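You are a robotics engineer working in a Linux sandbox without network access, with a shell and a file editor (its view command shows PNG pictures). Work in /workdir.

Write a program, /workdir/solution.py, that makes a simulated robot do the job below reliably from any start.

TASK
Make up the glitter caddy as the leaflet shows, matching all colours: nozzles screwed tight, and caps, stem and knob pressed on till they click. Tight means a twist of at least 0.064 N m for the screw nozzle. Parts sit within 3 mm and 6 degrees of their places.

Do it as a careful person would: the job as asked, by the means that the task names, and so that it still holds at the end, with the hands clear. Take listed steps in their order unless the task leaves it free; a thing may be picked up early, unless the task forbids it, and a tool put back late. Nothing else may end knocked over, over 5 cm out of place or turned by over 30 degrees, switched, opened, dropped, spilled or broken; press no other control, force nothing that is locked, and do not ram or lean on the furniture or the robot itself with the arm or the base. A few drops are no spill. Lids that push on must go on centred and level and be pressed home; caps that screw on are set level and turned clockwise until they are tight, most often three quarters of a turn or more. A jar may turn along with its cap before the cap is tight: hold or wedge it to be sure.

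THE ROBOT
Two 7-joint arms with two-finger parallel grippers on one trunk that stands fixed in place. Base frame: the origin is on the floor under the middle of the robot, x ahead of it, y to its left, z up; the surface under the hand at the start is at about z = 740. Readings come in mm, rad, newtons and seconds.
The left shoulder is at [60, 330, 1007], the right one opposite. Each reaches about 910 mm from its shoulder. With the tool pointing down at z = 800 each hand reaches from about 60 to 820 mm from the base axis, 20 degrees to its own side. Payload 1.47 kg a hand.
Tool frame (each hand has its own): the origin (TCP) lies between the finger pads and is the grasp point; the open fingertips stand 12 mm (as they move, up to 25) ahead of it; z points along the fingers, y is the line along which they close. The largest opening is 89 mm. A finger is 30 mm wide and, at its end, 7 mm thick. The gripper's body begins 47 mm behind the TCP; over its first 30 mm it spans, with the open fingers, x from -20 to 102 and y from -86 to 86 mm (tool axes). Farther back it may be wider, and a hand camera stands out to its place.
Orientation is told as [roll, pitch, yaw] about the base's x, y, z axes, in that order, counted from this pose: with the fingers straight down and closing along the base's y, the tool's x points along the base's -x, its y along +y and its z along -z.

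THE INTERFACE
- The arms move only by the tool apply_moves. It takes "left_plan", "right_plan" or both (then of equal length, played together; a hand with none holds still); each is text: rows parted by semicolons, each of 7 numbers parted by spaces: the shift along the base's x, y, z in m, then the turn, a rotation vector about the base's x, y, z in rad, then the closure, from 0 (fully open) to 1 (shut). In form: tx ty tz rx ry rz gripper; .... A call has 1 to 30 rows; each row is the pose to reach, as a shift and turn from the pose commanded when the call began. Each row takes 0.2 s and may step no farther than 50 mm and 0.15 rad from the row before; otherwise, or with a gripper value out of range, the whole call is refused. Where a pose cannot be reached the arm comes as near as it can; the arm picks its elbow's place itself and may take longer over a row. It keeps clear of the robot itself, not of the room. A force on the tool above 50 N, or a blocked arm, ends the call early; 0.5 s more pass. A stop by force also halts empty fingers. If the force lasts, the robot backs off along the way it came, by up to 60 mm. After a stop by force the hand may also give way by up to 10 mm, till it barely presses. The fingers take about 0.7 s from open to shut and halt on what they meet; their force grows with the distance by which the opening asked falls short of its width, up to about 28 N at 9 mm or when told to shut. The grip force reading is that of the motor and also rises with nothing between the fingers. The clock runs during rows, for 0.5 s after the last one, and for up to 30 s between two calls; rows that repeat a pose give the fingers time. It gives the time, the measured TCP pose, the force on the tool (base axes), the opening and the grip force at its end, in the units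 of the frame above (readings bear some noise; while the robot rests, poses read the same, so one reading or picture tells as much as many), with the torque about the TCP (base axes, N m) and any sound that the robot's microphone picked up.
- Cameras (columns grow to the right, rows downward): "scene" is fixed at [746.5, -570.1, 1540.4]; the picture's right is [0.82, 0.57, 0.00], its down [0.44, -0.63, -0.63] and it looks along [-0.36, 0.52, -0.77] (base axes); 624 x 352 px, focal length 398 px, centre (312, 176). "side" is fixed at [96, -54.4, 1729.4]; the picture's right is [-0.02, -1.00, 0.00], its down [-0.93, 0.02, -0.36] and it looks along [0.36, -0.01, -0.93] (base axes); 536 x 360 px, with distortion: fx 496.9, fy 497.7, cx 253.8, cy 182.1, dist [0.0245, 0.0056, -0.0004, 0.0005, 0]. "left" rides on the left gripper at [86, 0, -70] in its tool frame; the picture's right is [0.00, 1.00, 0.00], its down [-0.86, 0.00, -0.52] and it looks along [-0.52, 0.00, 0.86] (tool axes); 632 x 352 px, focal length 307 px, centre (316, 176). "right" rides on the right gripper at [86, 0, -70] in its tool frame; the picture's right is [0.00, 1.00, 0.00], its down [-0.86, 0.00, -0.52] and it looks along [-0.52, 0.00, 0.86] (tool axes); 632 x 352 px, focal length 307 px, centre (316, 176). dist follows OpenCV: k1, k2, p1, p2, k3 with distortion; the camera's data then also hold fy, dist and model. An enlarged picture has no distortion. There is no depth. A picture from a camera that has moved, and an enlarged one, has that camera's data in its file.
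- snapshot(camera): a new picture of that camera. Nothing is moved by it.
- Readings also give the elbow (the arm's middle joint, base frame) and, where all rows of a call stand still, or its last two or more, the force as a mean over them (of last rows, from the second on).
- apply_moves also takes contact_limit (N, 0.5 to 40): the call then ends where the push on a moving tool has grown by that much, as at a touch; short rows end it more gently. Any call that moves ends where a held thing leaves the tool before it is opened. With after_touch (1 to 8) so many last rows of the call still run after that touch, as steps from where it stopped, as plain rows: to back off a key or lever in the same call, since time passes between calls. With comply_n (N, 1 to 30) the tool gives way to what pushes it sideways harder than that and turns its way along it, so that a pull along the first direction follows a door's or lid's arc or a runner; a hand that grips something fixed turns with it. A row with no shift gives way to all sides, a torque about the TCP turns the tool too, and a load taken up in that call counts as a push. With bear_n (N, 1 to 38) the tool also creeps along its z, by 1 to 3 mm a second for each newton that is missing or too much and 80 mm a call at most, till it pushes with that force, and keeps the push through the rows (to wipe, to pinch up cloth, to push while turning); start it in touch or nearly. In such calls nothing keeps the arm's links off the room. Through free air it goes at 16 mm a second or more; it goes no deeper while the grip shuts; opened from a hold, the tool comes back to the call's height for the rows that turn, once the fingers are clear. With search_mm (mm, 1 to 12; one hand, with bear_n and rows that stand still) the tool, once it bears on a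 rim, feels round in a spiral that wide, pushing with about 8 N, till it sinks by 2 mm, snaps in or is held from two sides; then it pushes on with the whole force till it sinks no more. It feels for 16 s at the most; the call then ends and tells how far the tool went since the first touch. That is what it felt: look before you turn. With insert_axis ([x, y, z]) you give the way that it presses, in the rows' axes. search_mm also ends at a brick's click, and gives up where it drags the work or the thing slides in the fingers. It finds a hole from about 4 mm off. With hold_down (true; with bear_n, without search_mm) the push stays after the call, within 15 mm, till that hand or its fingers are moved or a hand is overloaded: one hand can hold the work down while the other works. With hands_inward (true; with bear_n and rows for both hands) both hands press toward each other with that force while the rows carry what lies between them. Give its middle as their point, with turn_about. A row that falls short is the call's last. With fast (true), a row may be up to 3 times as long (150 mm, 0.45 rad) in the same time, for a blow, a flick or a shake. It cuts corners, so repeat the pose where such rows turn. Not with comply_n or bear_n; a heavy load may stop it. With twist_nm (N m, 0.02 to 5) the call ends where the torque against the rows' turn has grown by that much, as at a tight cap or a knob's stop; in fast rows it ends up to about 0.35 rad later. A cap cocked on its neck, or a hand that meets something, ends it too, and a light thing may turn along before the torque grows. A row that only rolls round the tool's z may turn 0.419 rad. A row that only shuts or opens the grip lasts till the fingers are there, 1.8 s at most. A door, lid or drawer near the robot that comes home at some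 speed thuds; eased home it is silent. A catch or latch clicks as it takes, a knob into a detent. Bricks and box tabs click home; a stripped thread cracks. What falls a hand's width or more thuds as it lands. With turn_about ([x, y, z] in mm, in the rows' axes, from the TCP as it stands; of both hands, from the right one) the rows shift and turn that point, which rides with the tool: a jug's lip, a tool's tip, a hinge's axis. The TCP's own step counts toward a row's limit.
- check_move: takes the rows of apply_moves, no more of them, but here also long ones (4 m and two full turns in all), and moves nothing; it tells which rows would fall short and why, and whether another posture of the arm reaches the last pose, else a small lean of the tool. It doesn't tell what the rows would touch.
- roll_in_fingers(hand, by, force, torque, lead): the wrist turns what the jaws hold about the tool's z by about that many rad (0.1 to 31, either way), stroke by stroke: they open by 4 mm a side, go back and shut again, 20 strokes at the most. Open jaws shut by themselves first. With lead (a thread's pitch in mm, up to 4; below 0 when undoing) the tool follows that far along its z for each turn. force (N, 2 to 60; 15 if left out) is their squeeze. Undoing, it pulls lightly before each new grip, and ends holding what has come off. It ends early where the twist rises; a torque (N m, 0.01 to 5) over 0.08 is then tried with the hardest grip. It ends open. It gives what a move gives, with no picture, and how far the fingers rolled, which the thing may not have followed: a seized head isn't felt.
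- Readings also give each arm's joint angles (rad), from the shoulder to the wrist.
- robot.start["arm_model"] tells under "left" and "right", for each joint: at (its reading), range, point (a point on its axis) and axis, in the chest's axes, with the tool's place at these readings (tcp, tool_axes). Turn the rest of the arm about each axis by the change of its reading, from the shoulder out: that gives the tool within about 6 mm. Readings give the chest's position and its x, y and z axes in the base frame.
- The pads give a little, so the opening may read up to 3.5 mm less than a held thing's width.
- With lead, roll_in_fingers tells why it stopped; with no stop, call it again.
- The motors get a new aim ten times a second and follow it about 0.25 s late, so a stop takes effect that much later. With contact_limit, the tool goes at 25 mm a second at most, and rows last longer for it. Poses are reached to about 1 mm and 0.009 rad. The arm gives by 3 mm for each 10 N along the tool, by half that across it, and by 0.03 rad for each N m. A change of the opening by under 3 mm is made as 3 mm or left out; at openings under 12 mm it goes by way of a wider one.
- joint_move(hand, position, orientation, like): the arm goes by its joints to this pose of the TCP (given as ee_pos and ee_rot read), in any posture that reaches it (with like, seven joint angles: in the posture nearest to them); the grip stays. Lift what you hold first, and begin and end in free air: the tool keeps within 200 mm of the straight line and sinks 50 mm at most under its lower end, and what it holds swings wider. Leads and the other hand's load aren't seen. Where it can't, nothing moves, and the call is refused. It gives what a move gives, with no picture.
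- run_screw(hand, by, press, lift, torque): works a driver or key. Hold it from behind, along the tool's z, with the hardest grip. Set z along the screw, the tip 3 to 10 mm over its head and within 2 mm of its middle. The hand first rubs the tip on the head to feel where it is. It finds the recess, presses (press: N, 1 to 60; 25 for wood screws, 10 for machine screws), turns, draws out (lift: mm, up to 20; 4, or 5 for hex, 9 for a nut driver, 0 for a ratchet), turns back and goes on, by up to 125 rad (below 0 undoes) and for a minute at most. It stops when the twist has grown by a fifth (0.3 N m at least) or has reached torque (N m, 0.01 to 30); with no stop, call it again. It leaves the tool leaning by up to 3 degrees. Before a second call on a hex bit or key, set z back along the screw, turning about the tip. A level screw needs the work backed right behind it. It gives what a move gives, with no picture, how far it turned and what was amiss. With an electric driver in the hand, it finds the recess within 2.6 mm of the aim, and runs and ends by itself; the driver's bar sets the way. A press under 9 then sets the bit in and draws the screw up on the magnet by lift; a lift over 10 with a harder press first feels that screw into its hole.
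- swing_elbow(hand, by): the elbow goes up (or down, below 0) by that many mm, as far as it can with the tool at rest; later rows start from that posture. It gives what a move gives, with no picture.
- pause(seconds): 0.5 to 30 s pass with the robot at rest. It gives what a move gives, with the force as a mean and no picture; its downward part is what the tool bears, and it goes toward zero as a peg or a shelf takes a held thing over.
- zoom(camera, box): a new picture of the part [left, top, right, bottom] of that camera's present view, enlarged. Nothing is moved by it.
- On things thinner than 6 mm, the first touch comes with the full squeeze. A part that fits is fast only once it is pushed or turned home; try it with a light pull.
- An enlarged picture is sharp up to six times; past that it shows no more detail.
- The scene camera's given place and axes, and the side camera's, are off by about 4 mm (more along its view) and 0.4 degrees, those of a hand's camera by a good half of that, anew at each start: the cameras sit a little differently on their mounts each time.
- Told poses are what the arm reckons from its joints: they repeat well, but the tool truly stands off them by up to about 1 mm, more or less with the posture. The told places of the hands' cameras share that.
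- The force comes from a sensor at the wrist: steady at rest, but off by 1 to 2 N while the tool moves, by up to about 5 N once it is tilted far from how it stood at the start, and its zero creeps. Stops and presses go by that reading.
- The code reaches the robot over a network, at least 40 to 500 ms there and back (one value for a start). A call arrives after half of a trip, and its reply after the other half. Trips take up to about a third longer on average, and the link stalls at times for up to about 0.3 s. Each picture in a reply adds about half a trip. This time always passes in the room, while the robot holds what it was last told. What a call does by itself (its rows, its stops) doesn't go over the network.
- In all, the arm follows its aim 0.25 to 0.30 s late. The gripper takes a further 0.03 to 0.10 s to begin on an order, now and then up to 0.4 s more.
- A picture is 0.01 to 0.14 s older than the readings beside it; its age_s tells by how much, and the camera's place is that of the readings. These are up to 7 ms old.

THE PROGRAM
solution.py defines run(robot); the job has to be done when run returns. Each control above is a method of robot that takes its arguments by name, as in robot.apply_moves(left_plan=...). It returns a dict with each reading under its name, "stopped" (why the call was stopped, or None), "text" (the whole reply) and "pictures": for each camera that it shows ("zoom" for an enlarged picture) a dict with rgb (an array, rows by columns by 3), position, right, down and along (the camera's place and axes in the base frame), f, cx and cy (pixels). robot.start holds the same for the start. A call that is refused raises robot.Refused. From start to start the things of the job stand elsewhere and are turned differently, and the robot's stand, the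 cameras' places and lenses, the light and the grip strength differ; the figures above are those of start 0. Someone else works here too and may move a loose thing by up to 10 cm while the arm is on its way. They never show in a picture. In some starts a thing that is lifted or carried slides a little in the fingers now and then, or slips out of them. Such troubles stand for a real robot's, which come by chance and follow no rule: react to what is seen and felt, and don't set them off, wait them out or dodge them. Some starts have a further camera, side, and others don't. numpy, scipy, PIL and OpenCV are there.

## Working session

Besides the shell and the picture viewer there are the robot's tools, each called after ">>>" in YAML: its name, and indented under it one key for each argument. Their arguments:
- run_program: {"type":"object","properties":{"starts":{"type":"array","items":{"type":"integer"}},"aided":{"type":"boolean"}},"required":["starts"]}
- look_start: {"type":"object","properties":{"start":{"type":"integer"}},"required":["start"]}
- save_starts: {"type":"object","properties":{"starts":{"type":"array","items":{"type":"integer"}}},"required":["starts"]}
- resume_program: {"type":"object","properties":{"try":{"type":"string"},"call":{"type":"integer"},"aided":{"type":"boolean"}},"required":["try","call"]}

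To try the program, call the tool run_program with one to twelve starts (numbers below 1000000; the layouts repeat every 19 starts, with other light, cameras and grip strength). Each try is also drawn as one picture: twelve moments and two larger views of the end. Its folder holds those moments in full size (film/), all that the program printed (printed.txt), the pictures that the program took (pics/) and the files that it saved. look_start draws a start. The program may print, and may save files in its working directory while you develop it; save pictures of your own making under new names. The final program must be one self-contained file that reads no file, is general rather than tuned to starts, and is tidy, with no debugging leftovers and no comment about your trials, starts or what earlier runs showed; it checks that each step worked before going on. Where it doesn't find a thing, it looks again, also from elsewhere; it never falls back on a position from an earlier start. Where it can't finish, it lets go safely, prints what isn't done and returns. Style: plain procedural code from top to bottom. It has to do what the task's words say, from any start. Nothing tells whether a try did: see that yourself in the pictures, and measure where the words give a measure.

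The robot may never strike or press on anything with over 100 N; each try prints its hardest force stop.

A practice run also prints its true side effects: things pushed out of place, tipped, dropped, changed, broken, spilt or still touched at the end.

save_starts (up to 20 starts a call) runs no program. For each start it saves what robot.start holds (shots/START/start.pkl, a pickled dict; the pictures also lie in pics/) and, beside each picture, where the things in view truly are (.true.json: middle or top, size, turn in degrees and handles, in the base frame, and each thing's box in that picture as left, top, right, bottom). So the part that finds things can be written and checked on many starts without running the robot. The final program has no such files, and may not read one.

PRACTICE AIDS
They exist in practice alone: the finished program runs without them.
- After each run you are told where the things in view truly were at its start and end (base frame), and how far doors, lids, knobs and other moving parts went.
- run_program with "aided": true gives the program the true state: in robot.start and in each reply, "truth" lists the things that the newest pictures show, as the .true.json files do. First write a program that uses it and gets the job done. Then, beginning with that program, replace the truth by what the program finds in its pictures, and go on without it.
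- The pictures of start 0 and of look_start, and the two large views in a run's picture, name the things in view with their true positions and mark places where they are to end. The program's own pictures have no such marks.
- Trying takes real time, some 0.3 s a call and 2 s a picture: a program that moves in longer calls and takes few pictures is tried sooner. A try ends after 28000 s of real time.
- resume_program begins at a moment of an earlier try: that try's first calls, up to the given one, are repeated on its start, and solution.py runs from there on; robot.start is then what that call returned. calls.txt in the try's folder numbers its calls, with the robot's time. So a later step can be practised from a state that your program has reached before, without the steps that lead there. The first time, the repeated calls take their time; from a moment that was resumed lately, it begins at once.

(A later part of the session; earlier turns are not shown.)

View /tmp/m.png

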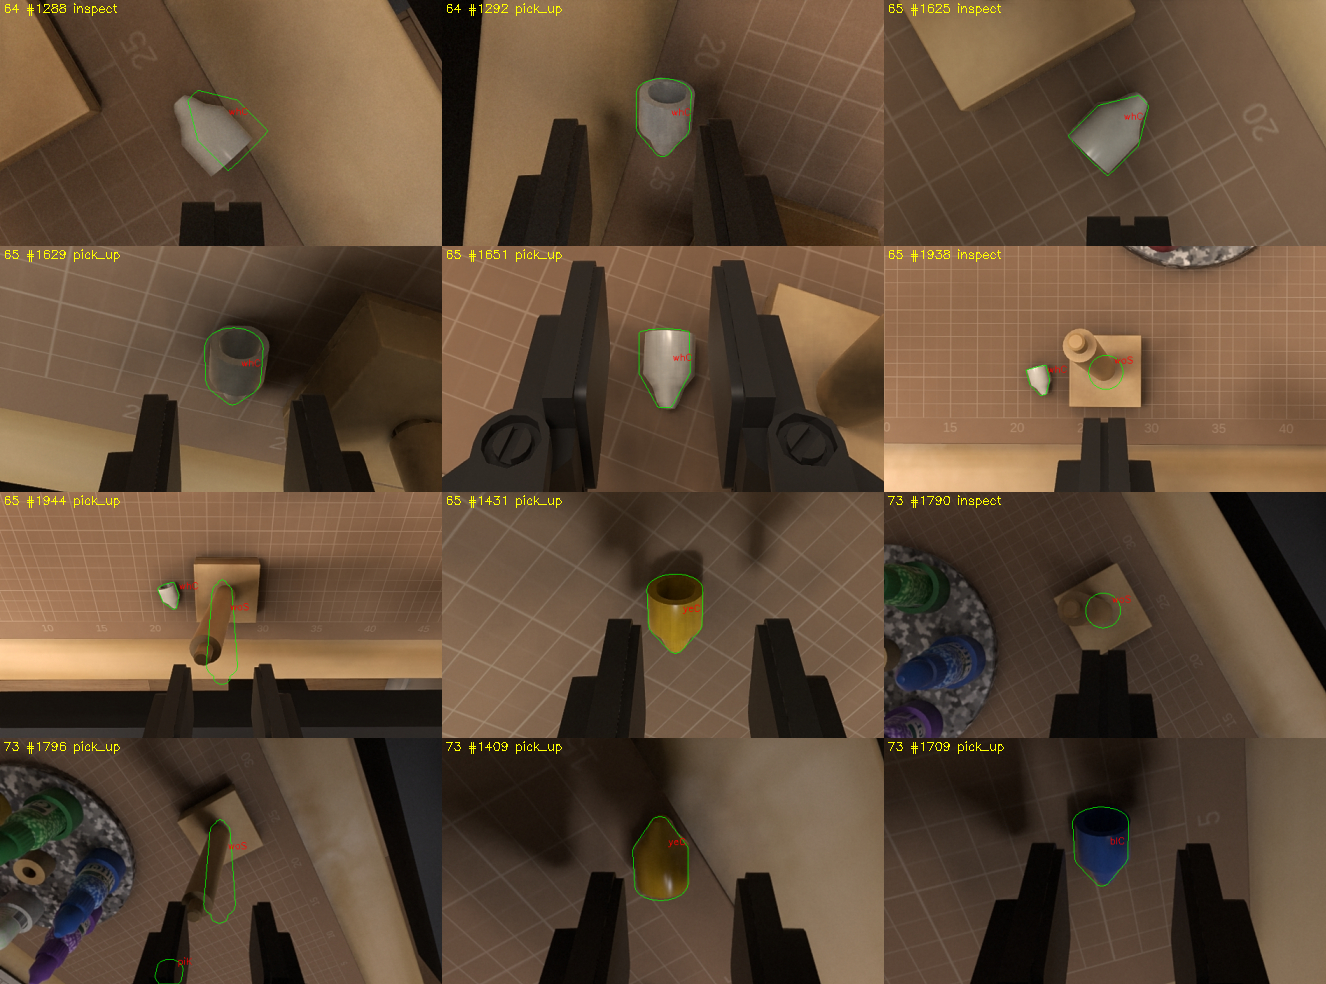

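```bash
cd /workdir; wc -l src/*.py; cat src/a_head.py src/b_arm.py
```

```text
  123 src/a_head.py
  151 src/b_arm.py
  167 src/c_move.py
  109 src/d_cam.py
  206 src/e_caddy.py
  219 src/f_find.py
   71 src/g_fit.py
  152 src/h_look.py
  140 src/i_plan.py
   86 src/j_hand.py
  164 src/k_join.py
   59 src/l_run.py
 1647 total
"""Make up the glitter caddy: bottles, nozzles, caps, stem and knob, in the leaflet's order.

Lengths are in mm and angles in degrees, unless they are joint angles or rotation vectors.
Every part is a body of revolution: its pose is the middle of its base and its axis.
"""
import cv2
import numpy as np
from scipy.ndimage import gaussian_filter1d
from scipy.optimize import least_squares
from scipy.spatial.transform import Rotation

COLOURS = ('green', 'yellow', 'red', 'white', 'purple', 'blue')    # as the leaflet takes them
CUPS = ('red', 'white', 'purple', 'blue', 'green', 'yellow')       # anticlockwise from above
PARTS = [(kind, colour) for kind in ('bottle', 'nozzle', 'cap') for colour in COLOURS] + [('stem', 'wood'), ('knob', 'pink')]
HANDS = ('left', 'right')
UP = np.array([0., 0., 1.])
STILL = np.zeros(3)

# Colours as seen from white: hue, its spread, and the least and the most depth.
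HUES = dict(red=(8, 22, .62, 9), pink=(20, 11, .22, .72), purple=(60, 27, .25, 9), blue=(128, 35, .22, 9),
            green=(212, 33, .28, 9), yellow=(283, 24, .33, 9))

# Outlines as (height above the base, radius).
SHAPES = {
    'bottle': np.array([(0, 10.6), (2, 12.6), (43, 12.6), (47, 12.6), (51, 11), (54, 7), (54, 6.1), (63, 6.1)]),
    'nozzle': np.array([(0, 9.75), (12.6, 9.75), (12.6, 5.3), (31, 1.1)]),
    'cap': np.array([(0, 7.55), (11.4, 7.55), (16.4, 4.1), (20.7, 2)]),
    'knob': np.array([(0, 12), (3.2, 15), (15.5, 15), (20.1, 11.4)]),
    'stem': np.array([(0, 4), (17, 4), (17, 8), (109.5, 8), (109.5, 4), (119, 4)]),
}
TOP_RINGS = dict(bottle=((63, 6.1), (63, 4.1)), stem=((119, 4), (109.5, 8)))
ELEVATIONS = dict(bottle=(0, 17), nozzle=(0, -25), cap=(0, -28), knob=(0,), stem=(0,))    # lying, and leaning or tipped
WIDTH = dict(bottle=25.4, nozzle=19.1, cap=14., knob=29.6, stem=16.)     # as the fingers read it
HOLD_LYING = dict(bottle=43, nozzle=8, cap=6, knob=9, stem=92)           # where the fingertips go, from the base
HOLD_STANDING = dict(bottle=28, nozzle=0, cap=0, knob=0, stem=78)
SLANTS = dict(bottle=(55, 48, 62), nozzle=(52, 58, 47), cap=(60, 54), knob=(55,), stem=(60, 52))    # tool tilts
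ZOOM = dict(bottle=2.5, nozzle=3.5, cap=3.5, knob=3.5, stem=1.9)
SEARCH = dict(bottle=(2., 2), nozzle=(1.5, 1), cap=(3., 1), stem=(1.2, 3), knob=(1.2, 3))    # step and rings
BEAR, TIGHT, STROKE, PITCH = 13., .18, 4.9, 1.6 / (2 * np.pi)            # screwing: N, N m, rad, mm per rad
GRIP_UP = 28 * UP                                                        # the TCP then, from a nozzle's place
SPARE = 11.                                                              # how much wider the fingers open
TABLE_Z, MAT_Z, BLOCK_Z = 740., 746., 762.
FLOOR_Z, HUB_Z, RIM_Z = 758.3, 776., 778.                                # the caddy
SEAT_Z = dict(bottle=FLOOR_Z, nozzle=810.5, cap=824.3, stem=758.7, knob=869.4)    # when at home
PROUD = dict(bottle=0, nozzle=10.1, cap=1.2, stem=1.3, knob=1.2)         # so much higher while only set on
ENTRY = dict(bottle=20, nozzle=2, cap=16, stem=16, knob=9)               # and so much more if it misses
MAT_HALF = np.array([160., 330.])
DISC_R, RING_R, CUP_R, BORE_R, HUB_R, HOLE_R = 78., 55.1, 17.3, 13.2, 12.2, 4.9
BOARD_HALF, BOARD_LENGTH, BOARD_LEAN = 207., 300., 30.                   # the leaflet
FRONT_GAP, WALL_GAP = 50., 681.               # table before the mat; from the mat's middle to the wall on the right
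TRAVEL_Z = 895.                               # nothing on the table but the leaflet is as high
LENS = np.array([85.7, 0., -70.])             # a hand's camera and its line of sight, tool frame
SIGHT = np.array([-.517, 0., .856])

W = {}                                        # what is known of the robot and of the table


class Trouble(Exception):
    """A step did not work out."""


class Lost(Exception):
    """A step will not work out."""


# ---------------------------------------------------------------- geometry

def unit(v):
    v = np.asarray(v, float)
    return v / np.maximum(np.linalg.norm(v, axis=-1, keepdims=True), 1e-12)


def norm(v):
    return float(np.linalg.norm(v))


def turn(w):
    return cv2.Rodrigues(np.asarray(w, float))[0]


def rotvec(R):
    return Rotation.from_matrix(R).as_rotvec()


def wrap(angle):
    return (angle + 180) % 360 - 180


def heading(az):
    return np.array([np.cos(np.radians(az)), np.sin(np.radians(az)), 0.])


def bearing(v):
    return np.degrees(np.arctan2(v[1], v[0]))


def angle_between(a, b):
    return np.degrees(np.arccos(np.clip(unit(a) @ unit(b), -1, 1)))


def across(axis):
    first = unit(np.cross(axis, [.3, .5, .81]))
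    return first, np.cross(axis, first)


def frame(az, tilt=0.):
    """Tool axes with the camera on the side az and the fingers tilted toward that side."""
    c, s = np.cos(np.radians(tilt)), np.sin(np.radians(tilt))
    x, z = heading(az) * c + UP * s, heading(az) * s - UP * c
    return np.column_stack([x, np.cross(z, x), z])


def az_tilt(R):
    az = bearing(R[:, 1]) + 90
    return az, np.degrees(np.arctan2(R[:, 2] @ heading(az), -R[2, 2]))


def aim(point, az, distance, tilt):
    """The tool pose that puts a point in the middle of the hand's picture."""
    R = frame(az, tilt)
    return point - R @ (LENS + distance * SIGHT), R


# ---------------------------------------------------------------- the arms' reach

def forward(hand, q):
    """TCP, tool axes, and a point on and the direction of each joint's axis."""
    model = W['arms'][hand]
    R, t, points, axes = np.eye(3), W['chest'], [], []
    for point, axis, angle in zip(model['point'], model['axis'], q - model['at']):
        points.append(R @ point + t)
        axes.append(R @ axis)
        R = R @ turn(axis * angle)
        t = points[-1] - R @ point
    return R @ model['tcp'] + t, R @ model['tool_axes'].T, np.array(points), np.array(axes)


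def shoulder(hand):
    return W['chest'] + W['arms'][hand]['point'][0]


def outward(hand, p):
    return bearing(p - shoulder(hand))


def berth(hand):
    """Where a hand waits while the other one works."""
    return np.array([330, 500 if hand == 'left' else max(-480, W['wall'] + 165), 1100.])


def posture(hand, p, R):
    """Joint angles that reach a pose with the elbow up, or None."""
    if norm(p - 247 * R[:, 2] - shoulder(hand)) > 740:
        return None
    side = 1 if hand == 'left' else -1
    out = outward(hand, p)
    low, high = W['arms'][hand]['range'].T
    q = np.array([-side * np.radians(out), 0, 0, 2, 0, 1.1, side * np.radians(wrap(az_tilt(R)[0] - out))])
    for _ in range(30):
        tcp, Q, points, axes = forward(hand, q)
        error = np.r_[(p - tcp) / 300, cv2.Rodrigues(R @ Q.T)[0].ravel()]
        J = np.vstack([np.cross(axes, tcp - points).T / 300, axes.T])
        free = np.linalg.svd(J)[2][-1]
        step = J.T @ np.linalg.solve(J @ J.T + 1e-3 * np.eye(6), error) - free * (free @ (q * [0, 0, .5, 0, .1, 0, 0]))
        q = np.clip(q + step / max(1, np.abs(step).max() / .4), low + .1, high - .1)
        if np.abs(step).max() < .005:
            break
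    return q if norm(error) < .01 else None


def strain(hand, p, R):
    """How awkward a pose is for an arm: near 0 if easy, infinite if it is not to be taken."""
    q = posture(hand, p, R)
    if q is None or any(hand == h and norm(p - at) < 60 and norm(rotvec(R @ Q.T)) < .35 for h, at, Q in W['shunned']):
        return np.inf
    points = forward(hand, q)[2]
    wrist, elbow, other = points[5], points[3], HANDS[hand == 'left']
    spare = np.array([(2.8 - abs(q[6])) / .7, (1.9 - abs(q[4])) / .7, (q[5] - .1) / .6, (q[1] + 1.1) / .5,
                      (700 - norm(wrist - shoulder(hand))) / 70, (3 - q[3]) / .45,
                      (min(wrist[1], elbow[1] - 10) - W['wall'] - 120) / 30,
                      (wrist[2] - MAT_Z - 75) / 20, (board_gap(wrist) - 85) / 40,
                      (min(norm((at - berth(other))[:2]) for at in (wrist, p)) - 230) / 60,
                      (norm((wrist - shoulder(other))[:2]) - 270) / 60])
    crossing = max(-wrist[1] if hand == 'left' else wrist[1], 0) / 200
    return np.inf if spare.min() < 0 else float((np.maximum(1 - spare, 0) ** 2).sum() + crossing)


# ---------------------------------------------------------------- room for the hand

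def fingertip(opening):
    """How far the fingertips stand ahead of the TCP."""
    return -29.9 + np.sqrt(55 ** 2 - (opening / 2 - 9) ** 2)


def hand_boxes(opening):
    """One half (y > 0) of the hand as boxes: lowest and highest corner, tool frame."""
    half, tip = opening / 2, fingertip(opening)
    return np.array([[(-15, half, tip - 18), (15, half + 7.5, tip)],
                     [(-15, half, tip - 38), (15, half + 15, tip - 16)],
                     [(-17, half, tip - 56), (17, half + 24, tip - 36)],
                     [(-20, 0, -100), (20, half + 41.5, tip - 54)],
                     [(-38, 0, -150), (38, 52, -75)],
                     [(66, 0, -105), (118, 24, -58)],
                     [(38, 0, -160), (110, 16, -100)],
                     [(-48, 0, -290), (48, 48, -150)]], float)


def hand_corners(p, R, opening):
    pick = np.indices((2, 2, 2)).reshape(3, -1).T
    corners = hand_boxes(opening)[:, pick, [0, 1, 2]].reshape(-1, 3)
    return p + np.vstack([corners, corners * [1, -1, 1]]) @ R.T


def balls_of(kind, base, axis):
    """Balls (x, y, z, r) that fill a part."""
    shape = SHAPES[kind]
    heights = np.arange(5, shape[-1, 0], 5.)
    return np.c_[base + heights[:, None] * axis, np.interp(heights, *shape.T)]


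def board_gap(points):
    """Distance of points from the leaflet."""
    if 'board' not in W:
        return np.full(np.shape(points)[:-1], np.inf)
    foot, axes = W['board']
    local = (points - foot) @ axes
    return np.linalg.norm(local - np.clip(local, [-BOARD_HALF - 12, 0, -150], [BOARD_HALF + 12, BOARD_LENGTH, 0]), axis=-1)


def obstacles(but=()):
    """Balls that fill all that is known to be on the table, apart from some things."""
    balls = [balls_of(t['kind'], t['base'], t['axis']) for t in W['things'] + list(W['fitted'].values())
             if not any(t is other for other in but)]
    if 'caddy' in W:
        middle = np.r_[W['caddy'][:2], FLOOR_Z - 6]
        balls.append([[*middle + (DISC_R - 5) * heading(az), 6] for az in range(0, 360, 6)])
        for centre in [cup(colour) for colour in CUPS]:
            balls.append([[*centre + 13 * heading(az) + 15 * UP, 5] for az in range(0, 360, 40)])
        balls.append([[*W['caddy'][:2], HUB_Z - 11, 14]])
    if W['block'] is not None:
        balls.append(np.c_[W['block'] - 7 * UP + square(20, 8).reshape(-1, 3), np.full(36, 7)])
    return np.vstack(balls + [[[0, 0, 0, 1]]])


def gap(some, others):
    """The least distance between two sets of balls."""
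    apart = np.linalg.norm(some[:, None, :3] - others[:, :3], axis=2) - some[:, 3:] - others[:, 3]
    return apart.min(initial=np.inf)


def clearance(p, R, opening, balls):
    """The least distance of the hand from the balls, the leaflet and the wall."""
    local = (balls[:, :3] - p) @ R
    local[:, 1] = np.abs(local[:, 1])
    boxes = hand_boxes(opening)
    beyond = np.maximum(boxes[:, :1] - local, local - boxes[:, 1:])
    gaps = np.linalg.norm(np.maximum(beyond, 0), axis=2) + np.minimum(beyond.max(2), 0) - balls[:, 3]
    corners = hand_corners(p, R, opening)
    return min(gaps.min(), board_gap(corners).min() - 1, corners[:, 1].min() - W['wall'] - 20)


def cheapest(options, hands=HANDS):
    """Of some (cost, p, R, ...), the one that suits an arm best, as (cost, hand, p, R, ...); or None."""
    best = (np.inf,)
    for cost, p, R, *rest in sorted(options, key=lambda option: option[0]):
        for hand in hands:
            total = cost + abs(wrap(az_tilt(R)[0] - az_tilt(pose(hand)[1])[0])) / 900 + .25 * W['parked'][hand]
            if total < best[0]:
                total += strain(hand, p, R)
            if total < best[0]:
                best = (total, hand, p, R, *rest)
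    return best if best[0] < np.inf else None
```

```bash
cd /workdir; cat src/c_move.py src/d_cam.py
```

```text
# ---------------------------------------------------------------- moving

def call(control, **arguments):
    try:
        reply = getattr(W['robot'], control)(**arguments)
    except W['robot'].Refused as refusal:
        raise Trouble(f'{control} was refused: {refusal}')
    if 'left_ee_pos' in reply:
        W['now'] = reply
    W['clicks'] += any(sound in str(reply.get('heard')) for sound in ('snap', 'click'))
    return reply


def reading(hand, name):
    return np.array(W['now'][f'{hand}_{name}'], float)


def pose(hand):
    return reading(hand, 'ee_pos'), Rotation.from_euler('xyz', reading(hand, 'ee_rot')).as_matrix() * [-1, 1, -1]


def plan_text(rows):
    return '; '.join(' '.join(f'{v:.5f}' for v in (*np.divide(shift, 1000), *w, np.clip(1 - opening / 89, 0, 1)))
                     for shift, w, opening in rows)


def play(hand, rows, **options):
    """One call with rows of (shift, turn, opening); gives the reason of a stop, or None."""
    W['opening'][hand] = rows[-1][2]
    return call('apply_moves', **{hand + '_plan': plan_text(rows)}, **options)['stopped']


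def set_fingers(hand, opening):
    play(hand, [(STILL, STILL, opening)])
    return float(reading(hand, 'width'))


def nudge(hand, shift, step=45., **options):
    """A straight shift from the commanded pose."""
    count = int(np.clip(np.ceil(norm(shift) / step), 1, 30))
    return play(hand, [(shift * k / count, STILL, W['opening'][hand]) for k in range(1, count + 1)], **options)


def follow(hand, poses, settle=0, opening=None):
    """Go straight from pose to pose; then move the fingers, if an opening is given."""
    here, Q = pose(hand)
    rows, last = [], np.zeros(6)
    for p, R in poses:
        goal = np.r_[p - here, rotvec(R @ Q.T)]
        count = int(max(norm((goal - last)[:3]) / 48, norm((goal - last)[3:]) / .145)) + 1
        rows += [(row[:3], row[3:], W['opening'][hand]) for row in np.linspace(last, goal, count + 1)[1:]]
        last = goal
    if opening is not None:
        rows.append((last[:3], last[3:], opening))
    stopped = play(hand, rows + rows[-1:] * settle)
    if stopped:
        raise Trouble(stopped)


def home_in(hand, p, R):
    """Go straight to a pose nearby and take out what the arm lags by."""
    for _ in range(2):
        if norm(pose(hand)[0] - p) > .3 or norm(rotvec(pose(hand)[1] @ R.T)) > .006:
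            follow(hand, [(p, R)], 1)


def load(hand, p, R):
    """Balls that fill what a hand holds, with the hand at a pose."""
    part = W['held'][hand]
    return balls_of(part['kind'], p + R @ part['base'], R @ part['axis']) if part else np.empty((0, 4))


def extremes(hand, p, R):
    balls = load(hand, p, R)
    return np.vstack([hand_corners(p, R, W['opening'][hand]), balls[:, :3] - balls[:, 3:] * UP])


def way_up(hand, p, R, floor):
    """Poses that lead from p to where the hand and its load are above a height; far out, drawn inward."""
    rise = max(floor - extremes(hand, p, R)[:, 2].min(), 0)
    for inward in (0, 20, 40, 70):
        top = p + UP * rise - inward * heading(outward(hand, p))
        if posture(hand, top, R) is not None and norm(top - 247 * R[:, 2] - shoulder(hand)) < 695:
            break
    return [(p + UP * min(rise, 70), R)] * (inward > 0) + [(top, R)]


def swing_clear(hand, q0, q1):
    """Whether turning the joints evenly keeps the arm off the things, the leaflet and the wall."""
    for q in np.linspace(q0, q1, 17)[1:-1]:
        p, R, points, _ = forward(hand, q)
        corners = extremes(hand, p, R)
        if (corners[:, 2].min() < TRAVEL_Z or board_gap(corners).min() < 15
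                or min(corners[:, 1].min(), points[3:, 1].min() - 103) < W['wall'] + 15):
            return False
    return True


def line_clear(hand, p, R, q):
    """Whether a pose is near enough, and the way to it free enough, to go there straight."""
    here, Q = pose(hand)
    w, balls = rotvec(R @ Q.T), obstacles()
    if norm(p - here) > 220 or norm(w) > 1.7 or np.abs(q - reading(hand, 'joint angles'))[[2, 6]].max() > .9:
        return False
    for s in np.linspace(0, 1, 10)[1:-1]:
        at, turned = here + s * (p - here), turn(s * w) @ Q
        if (min(clearance(at, turned, W['opening'][hand], balls), gap(load(hand, at, turned), balls)) < 8
                or extremes(hand, at, turned)[:, 2].min() < MAT_Z + 15):
            return False
    return True


def by_joints(hand, p, R, q):
    orientation = Rotation.from_matrix(R * [-1, 1, -1]).as_euler('xyz')
    reply = call('joint_move', hand=hand, position=p.tolist(), orientation=orientation.tolist(), like=q.tolist())
    if reply['stopped']:
        raise Trouble(reply['stopped'])


def go(hand, p, R, opening=None, settle=0):
    """Go to a pose: straight if it is near, else up, over by the joints and down."""
    q = posture(hand, p, R)
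    if q is None:
        raise Trouble('a pose is out of reach')
    if opening is not None and abs(opening - W['opening'][hand]) < 1:
        opening = None
    if opening is None and line_clear(hand, p, R, q):
        return follow(hand, [(p, R)], settle)
    for floor in TRAVEL_Z + np.array([10, 40, 80, 130]):
        rising, sinking = way_up(hand, *pose(hand), floor), way_up(hand, p, R, floor)[::-1]
        if opening is not None or norm(rising[-1][0] - pose(hand)[0]) > 3:
            follow(hand, rising, 0, opening)
        opening, q = None, posture(hand, *sinking[0])
        if q is not None and swing_clear(hand, reading(hand, 'joint angles'), q):
            by_joints(hand, *sinking[0], q)
            if settle or norm(sinking[0][0] - p) > 1:
                follow(hand, sinking[1:] + [(p, R)], settle)
            return
    raise Trouble('there is no free way to a pose')


def park(hand):
    if not W['parked'][hand]:
        go(hand, berth(hand), frame(0))
        W['parked'][hand] = True


def travel(hand, p, R, opening=None, settle=0):
    """Go to a pose, with the other arm out of the way."""
    park(HANDS[hand == 'left'])
    W['parked'][hand] = False
    go(hand, p, R, opening, settle)
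    if norm(pose(hand)[0] - p) > 8 or norm(rotvec(pose(hand)[1] @ R.T)) > .06:
        W['shunned'].append((hand, p, R))
        raise Trouble('the arm fell short')


def begin(robot):
    arms = {hand: {key: np.array(value, float) for key, value in robot.start['arm_model'][hand].items()}
            for hand in HANDS}
    W.clear()
    W.update(robot=robot, now=robot.start, arms=arms, chest=np.array(robot.start['chest position'], float),
             opening=dict.fromkeys(HANDS, 89.), held=dict.fromkeys(HANDS), parked=dict.fromkeys(HANDS, False),
             mount={hand: np.zeros(7) for hand in HANDS}, tint={}, wall=-480., block=None, things=[], fitted={},
             doubts=[], unseen=[], shunned=[], clicks=0, surveys=0, mishaps=0, chance=np.random.default_rng(0))


# ---------------------------------------------------------------- cameras

def camera(picture, hand=None):
    """A picture with its camera's place, its axes as columns and its lens, as they are told."""
    axes = Rotation.from_matrix(np.column_stack([picture[key] for key in ('right', 'down', 'along')])).as_matrix()
    return dict(rgb=picture['rgb'], hand=hand, place=np.array(picture['position'], float), axes=axes,
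                f=float(picture['f']), centre=np.array([picture['cx'], picture['cy']]) - .5)


def corrected(view, mount):
    """The same with the camera shifted, turned and scaled on its mount."""
    return dict(view, place=view['place'] + view['axes'] @ mount[:3], axes=view['axes'] @ turn(mount[3:6]),
                f=view['f'] * (1 + mount[6]))


def project(view, points):
    local = (points - view['place']) @ view['axes']
    return view['centre'] + view['f'] * local[..., :2] / np.maximum(local[..., 2:], 1)


def ray(view, pixels):
    flat = (np.asarray(pixels, float) - view['centre']) / view['f']
    return flat @ view['axes'][:, :2].T + view['axes'][:, 2]


def at_height(view, pixels, z):
    rays = ray(view, pixels)
    return view['place'] + rays * (z - view['place'][2]) / np.minimum(rays[..., 2:], -1e-3)


def sample(image, pixels, outside=0):
    pixels = np.asarray(pixels, np.float32)
    flat = pixels.reshape(-1, pixels.shape[-2], 2)
    values = cv2.remap(image, flat, None, cv2.INTER_LINEAR, borderValue=[outside] * 3)
    return values.reshape(pixels.shape[:-1] + image.shape[2:])


def log_rgb(view, blur):
    return np.log(cv2.GaussianBlur(view['rgb'].astype(np.float32), (0, 0), blur) + 4)


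def find_mat(views):
    """The middle of the mat: its border parts a redder inside from the yellower wood."""
    xs, ys = np.arange(50, 950, 2.), np.arange(-650, 750, 2.)
    plane = np.stack([*np.meshgrid(xs, ys, indexing='ij'), np.full((len(xs), len(ys)), MAT_Z - 1)], -1)
    score = np.zeros(plane.shape[:2])
    for view in views:
        redness = sample(log_rgb(view, .8) @ np.float32([1, -2, 1]), project(view, plane), np.nan)
        for axis in (0, 1):
            step = np.nan_to_num(np.roll(redness, 2, axis) - np.roll(redness, -2, axis))
            step = np.clip(step, -.12, .12) * (np.abs(step) < .4)
            length, half = int(MAT_HALF[1 - axis]), int(MAT_HALF[axis] / 2)
            step = cv2.blur(step, (1, length) if axis else (length, 1), borderType=cv2.BORDER_CONSTANT) * length
            score += np.roll(step, -half, axis) - np.roll(step, half, axis)
    score[:100], score[-100:], score[:, :180], score[:, -180:] = 0, 0, 0, 0
    best = np.unravel_index(score.argmax(), score.shape)
    return np.r_[plane[best][:2], MAT_Z], score[best]


def board_axes(yaw):
    """Along the leaflet's foot, up its face, and out of its face."""
    slope = heading(yaw) * np.sin(np.radians(BOARD_LEAN)) + UP * np.cos(np.radians(BOARD_LEAN))
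    return np.column_stack([heading(yaw - 90), slope, np.cross(heading(yaw - 90), slope)])


def find_board(views):
    """The leaflet behind the mat: its border parts white paper from the wood."""
    border = [(x, 0, 0, 1) for x in np.linspace(-195, 195, 40)]
    border += [(side * BOARD_HALF, y, -side, 0) for side in (-1, 1) for y in np.linspace(10, 200, 20)]
    border = np.array(border)
    feet = np.stack(np.meshgrid(np.arange(180, 250, 2.), np.arange(-120, 121, 4.), TABLE_Z + 2 - MAT_Z), -1)
    feet = W['mat'] + feet.reshape(-1, 1, 3)
    whiteness = [log_rgb(view, .7) @ np.float32([-1, 0, 1]) for view in views]
    found = []
    for yaw in np.arange(-10, 10.1, 1):
        axes, score = board_axes(yaw), 0
        for view, white in zip(views, whiteness):
            inner, outer = (sample(white, project(view, feet + (border[:, :2] + k * border[:, 2:]) @ axes.T[:2]), np.nan)
                            for k in (3, -3))
            score += np.clip(np.nan_to_num(inner - outer), -.3, .3).sum(1)
        found.append((score.max(), feet[score.argmax(), 0], axes))
    return max(found, key=lambda item: item[0])[1:]


def picture_of(hand, point, zoom):
    """An enlarged picture round a point, by a hand's camera."""
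    p, R = pose(hand)
    local = R.T @ (point - p) - LENS
    half = np.array([316., 176.])
    middle = half + 307 * np.array([local[1], local @ np.cross(SIGHT, [0, 1, 0])]) / max(local @ SIGHT, 1)
    middle = np.clip(middle, half / zoom, 2 * half - half / zoom)
    box = np.r_[middle - half / zoom, middle + half / zoom].tolist()
    view = camera(call('zoom', camera=hand, box=box)['pictures']['zoom'], hand)
    part = W['held'][hand]
    view.update(tool=(p, R), opening=float(reading(hand, 'width')),
                load=pieces_of(part['kind'], p + R @ part['base'], R @ part['axis'], 4) if part else [])
    return corrected(view, W['mount'][hand])


def viewpoints(point, distance, azimuths, tilts, dislike):
    """Poses from which a point can be seen, each with its cost; the earlier tilts are preferred."""
    balls, found = obstacles(), []
    for rank, tilt in enumerate(tilts):
        for az in azimuths:
            p, R = aim(point, az, distance, tilt)
            if clearance(p, R, 89, balls) > 12:
                found.append((.3 * rank + (dislike(R @ SIGHT) if dislike else 0), p, R))
    return found
```

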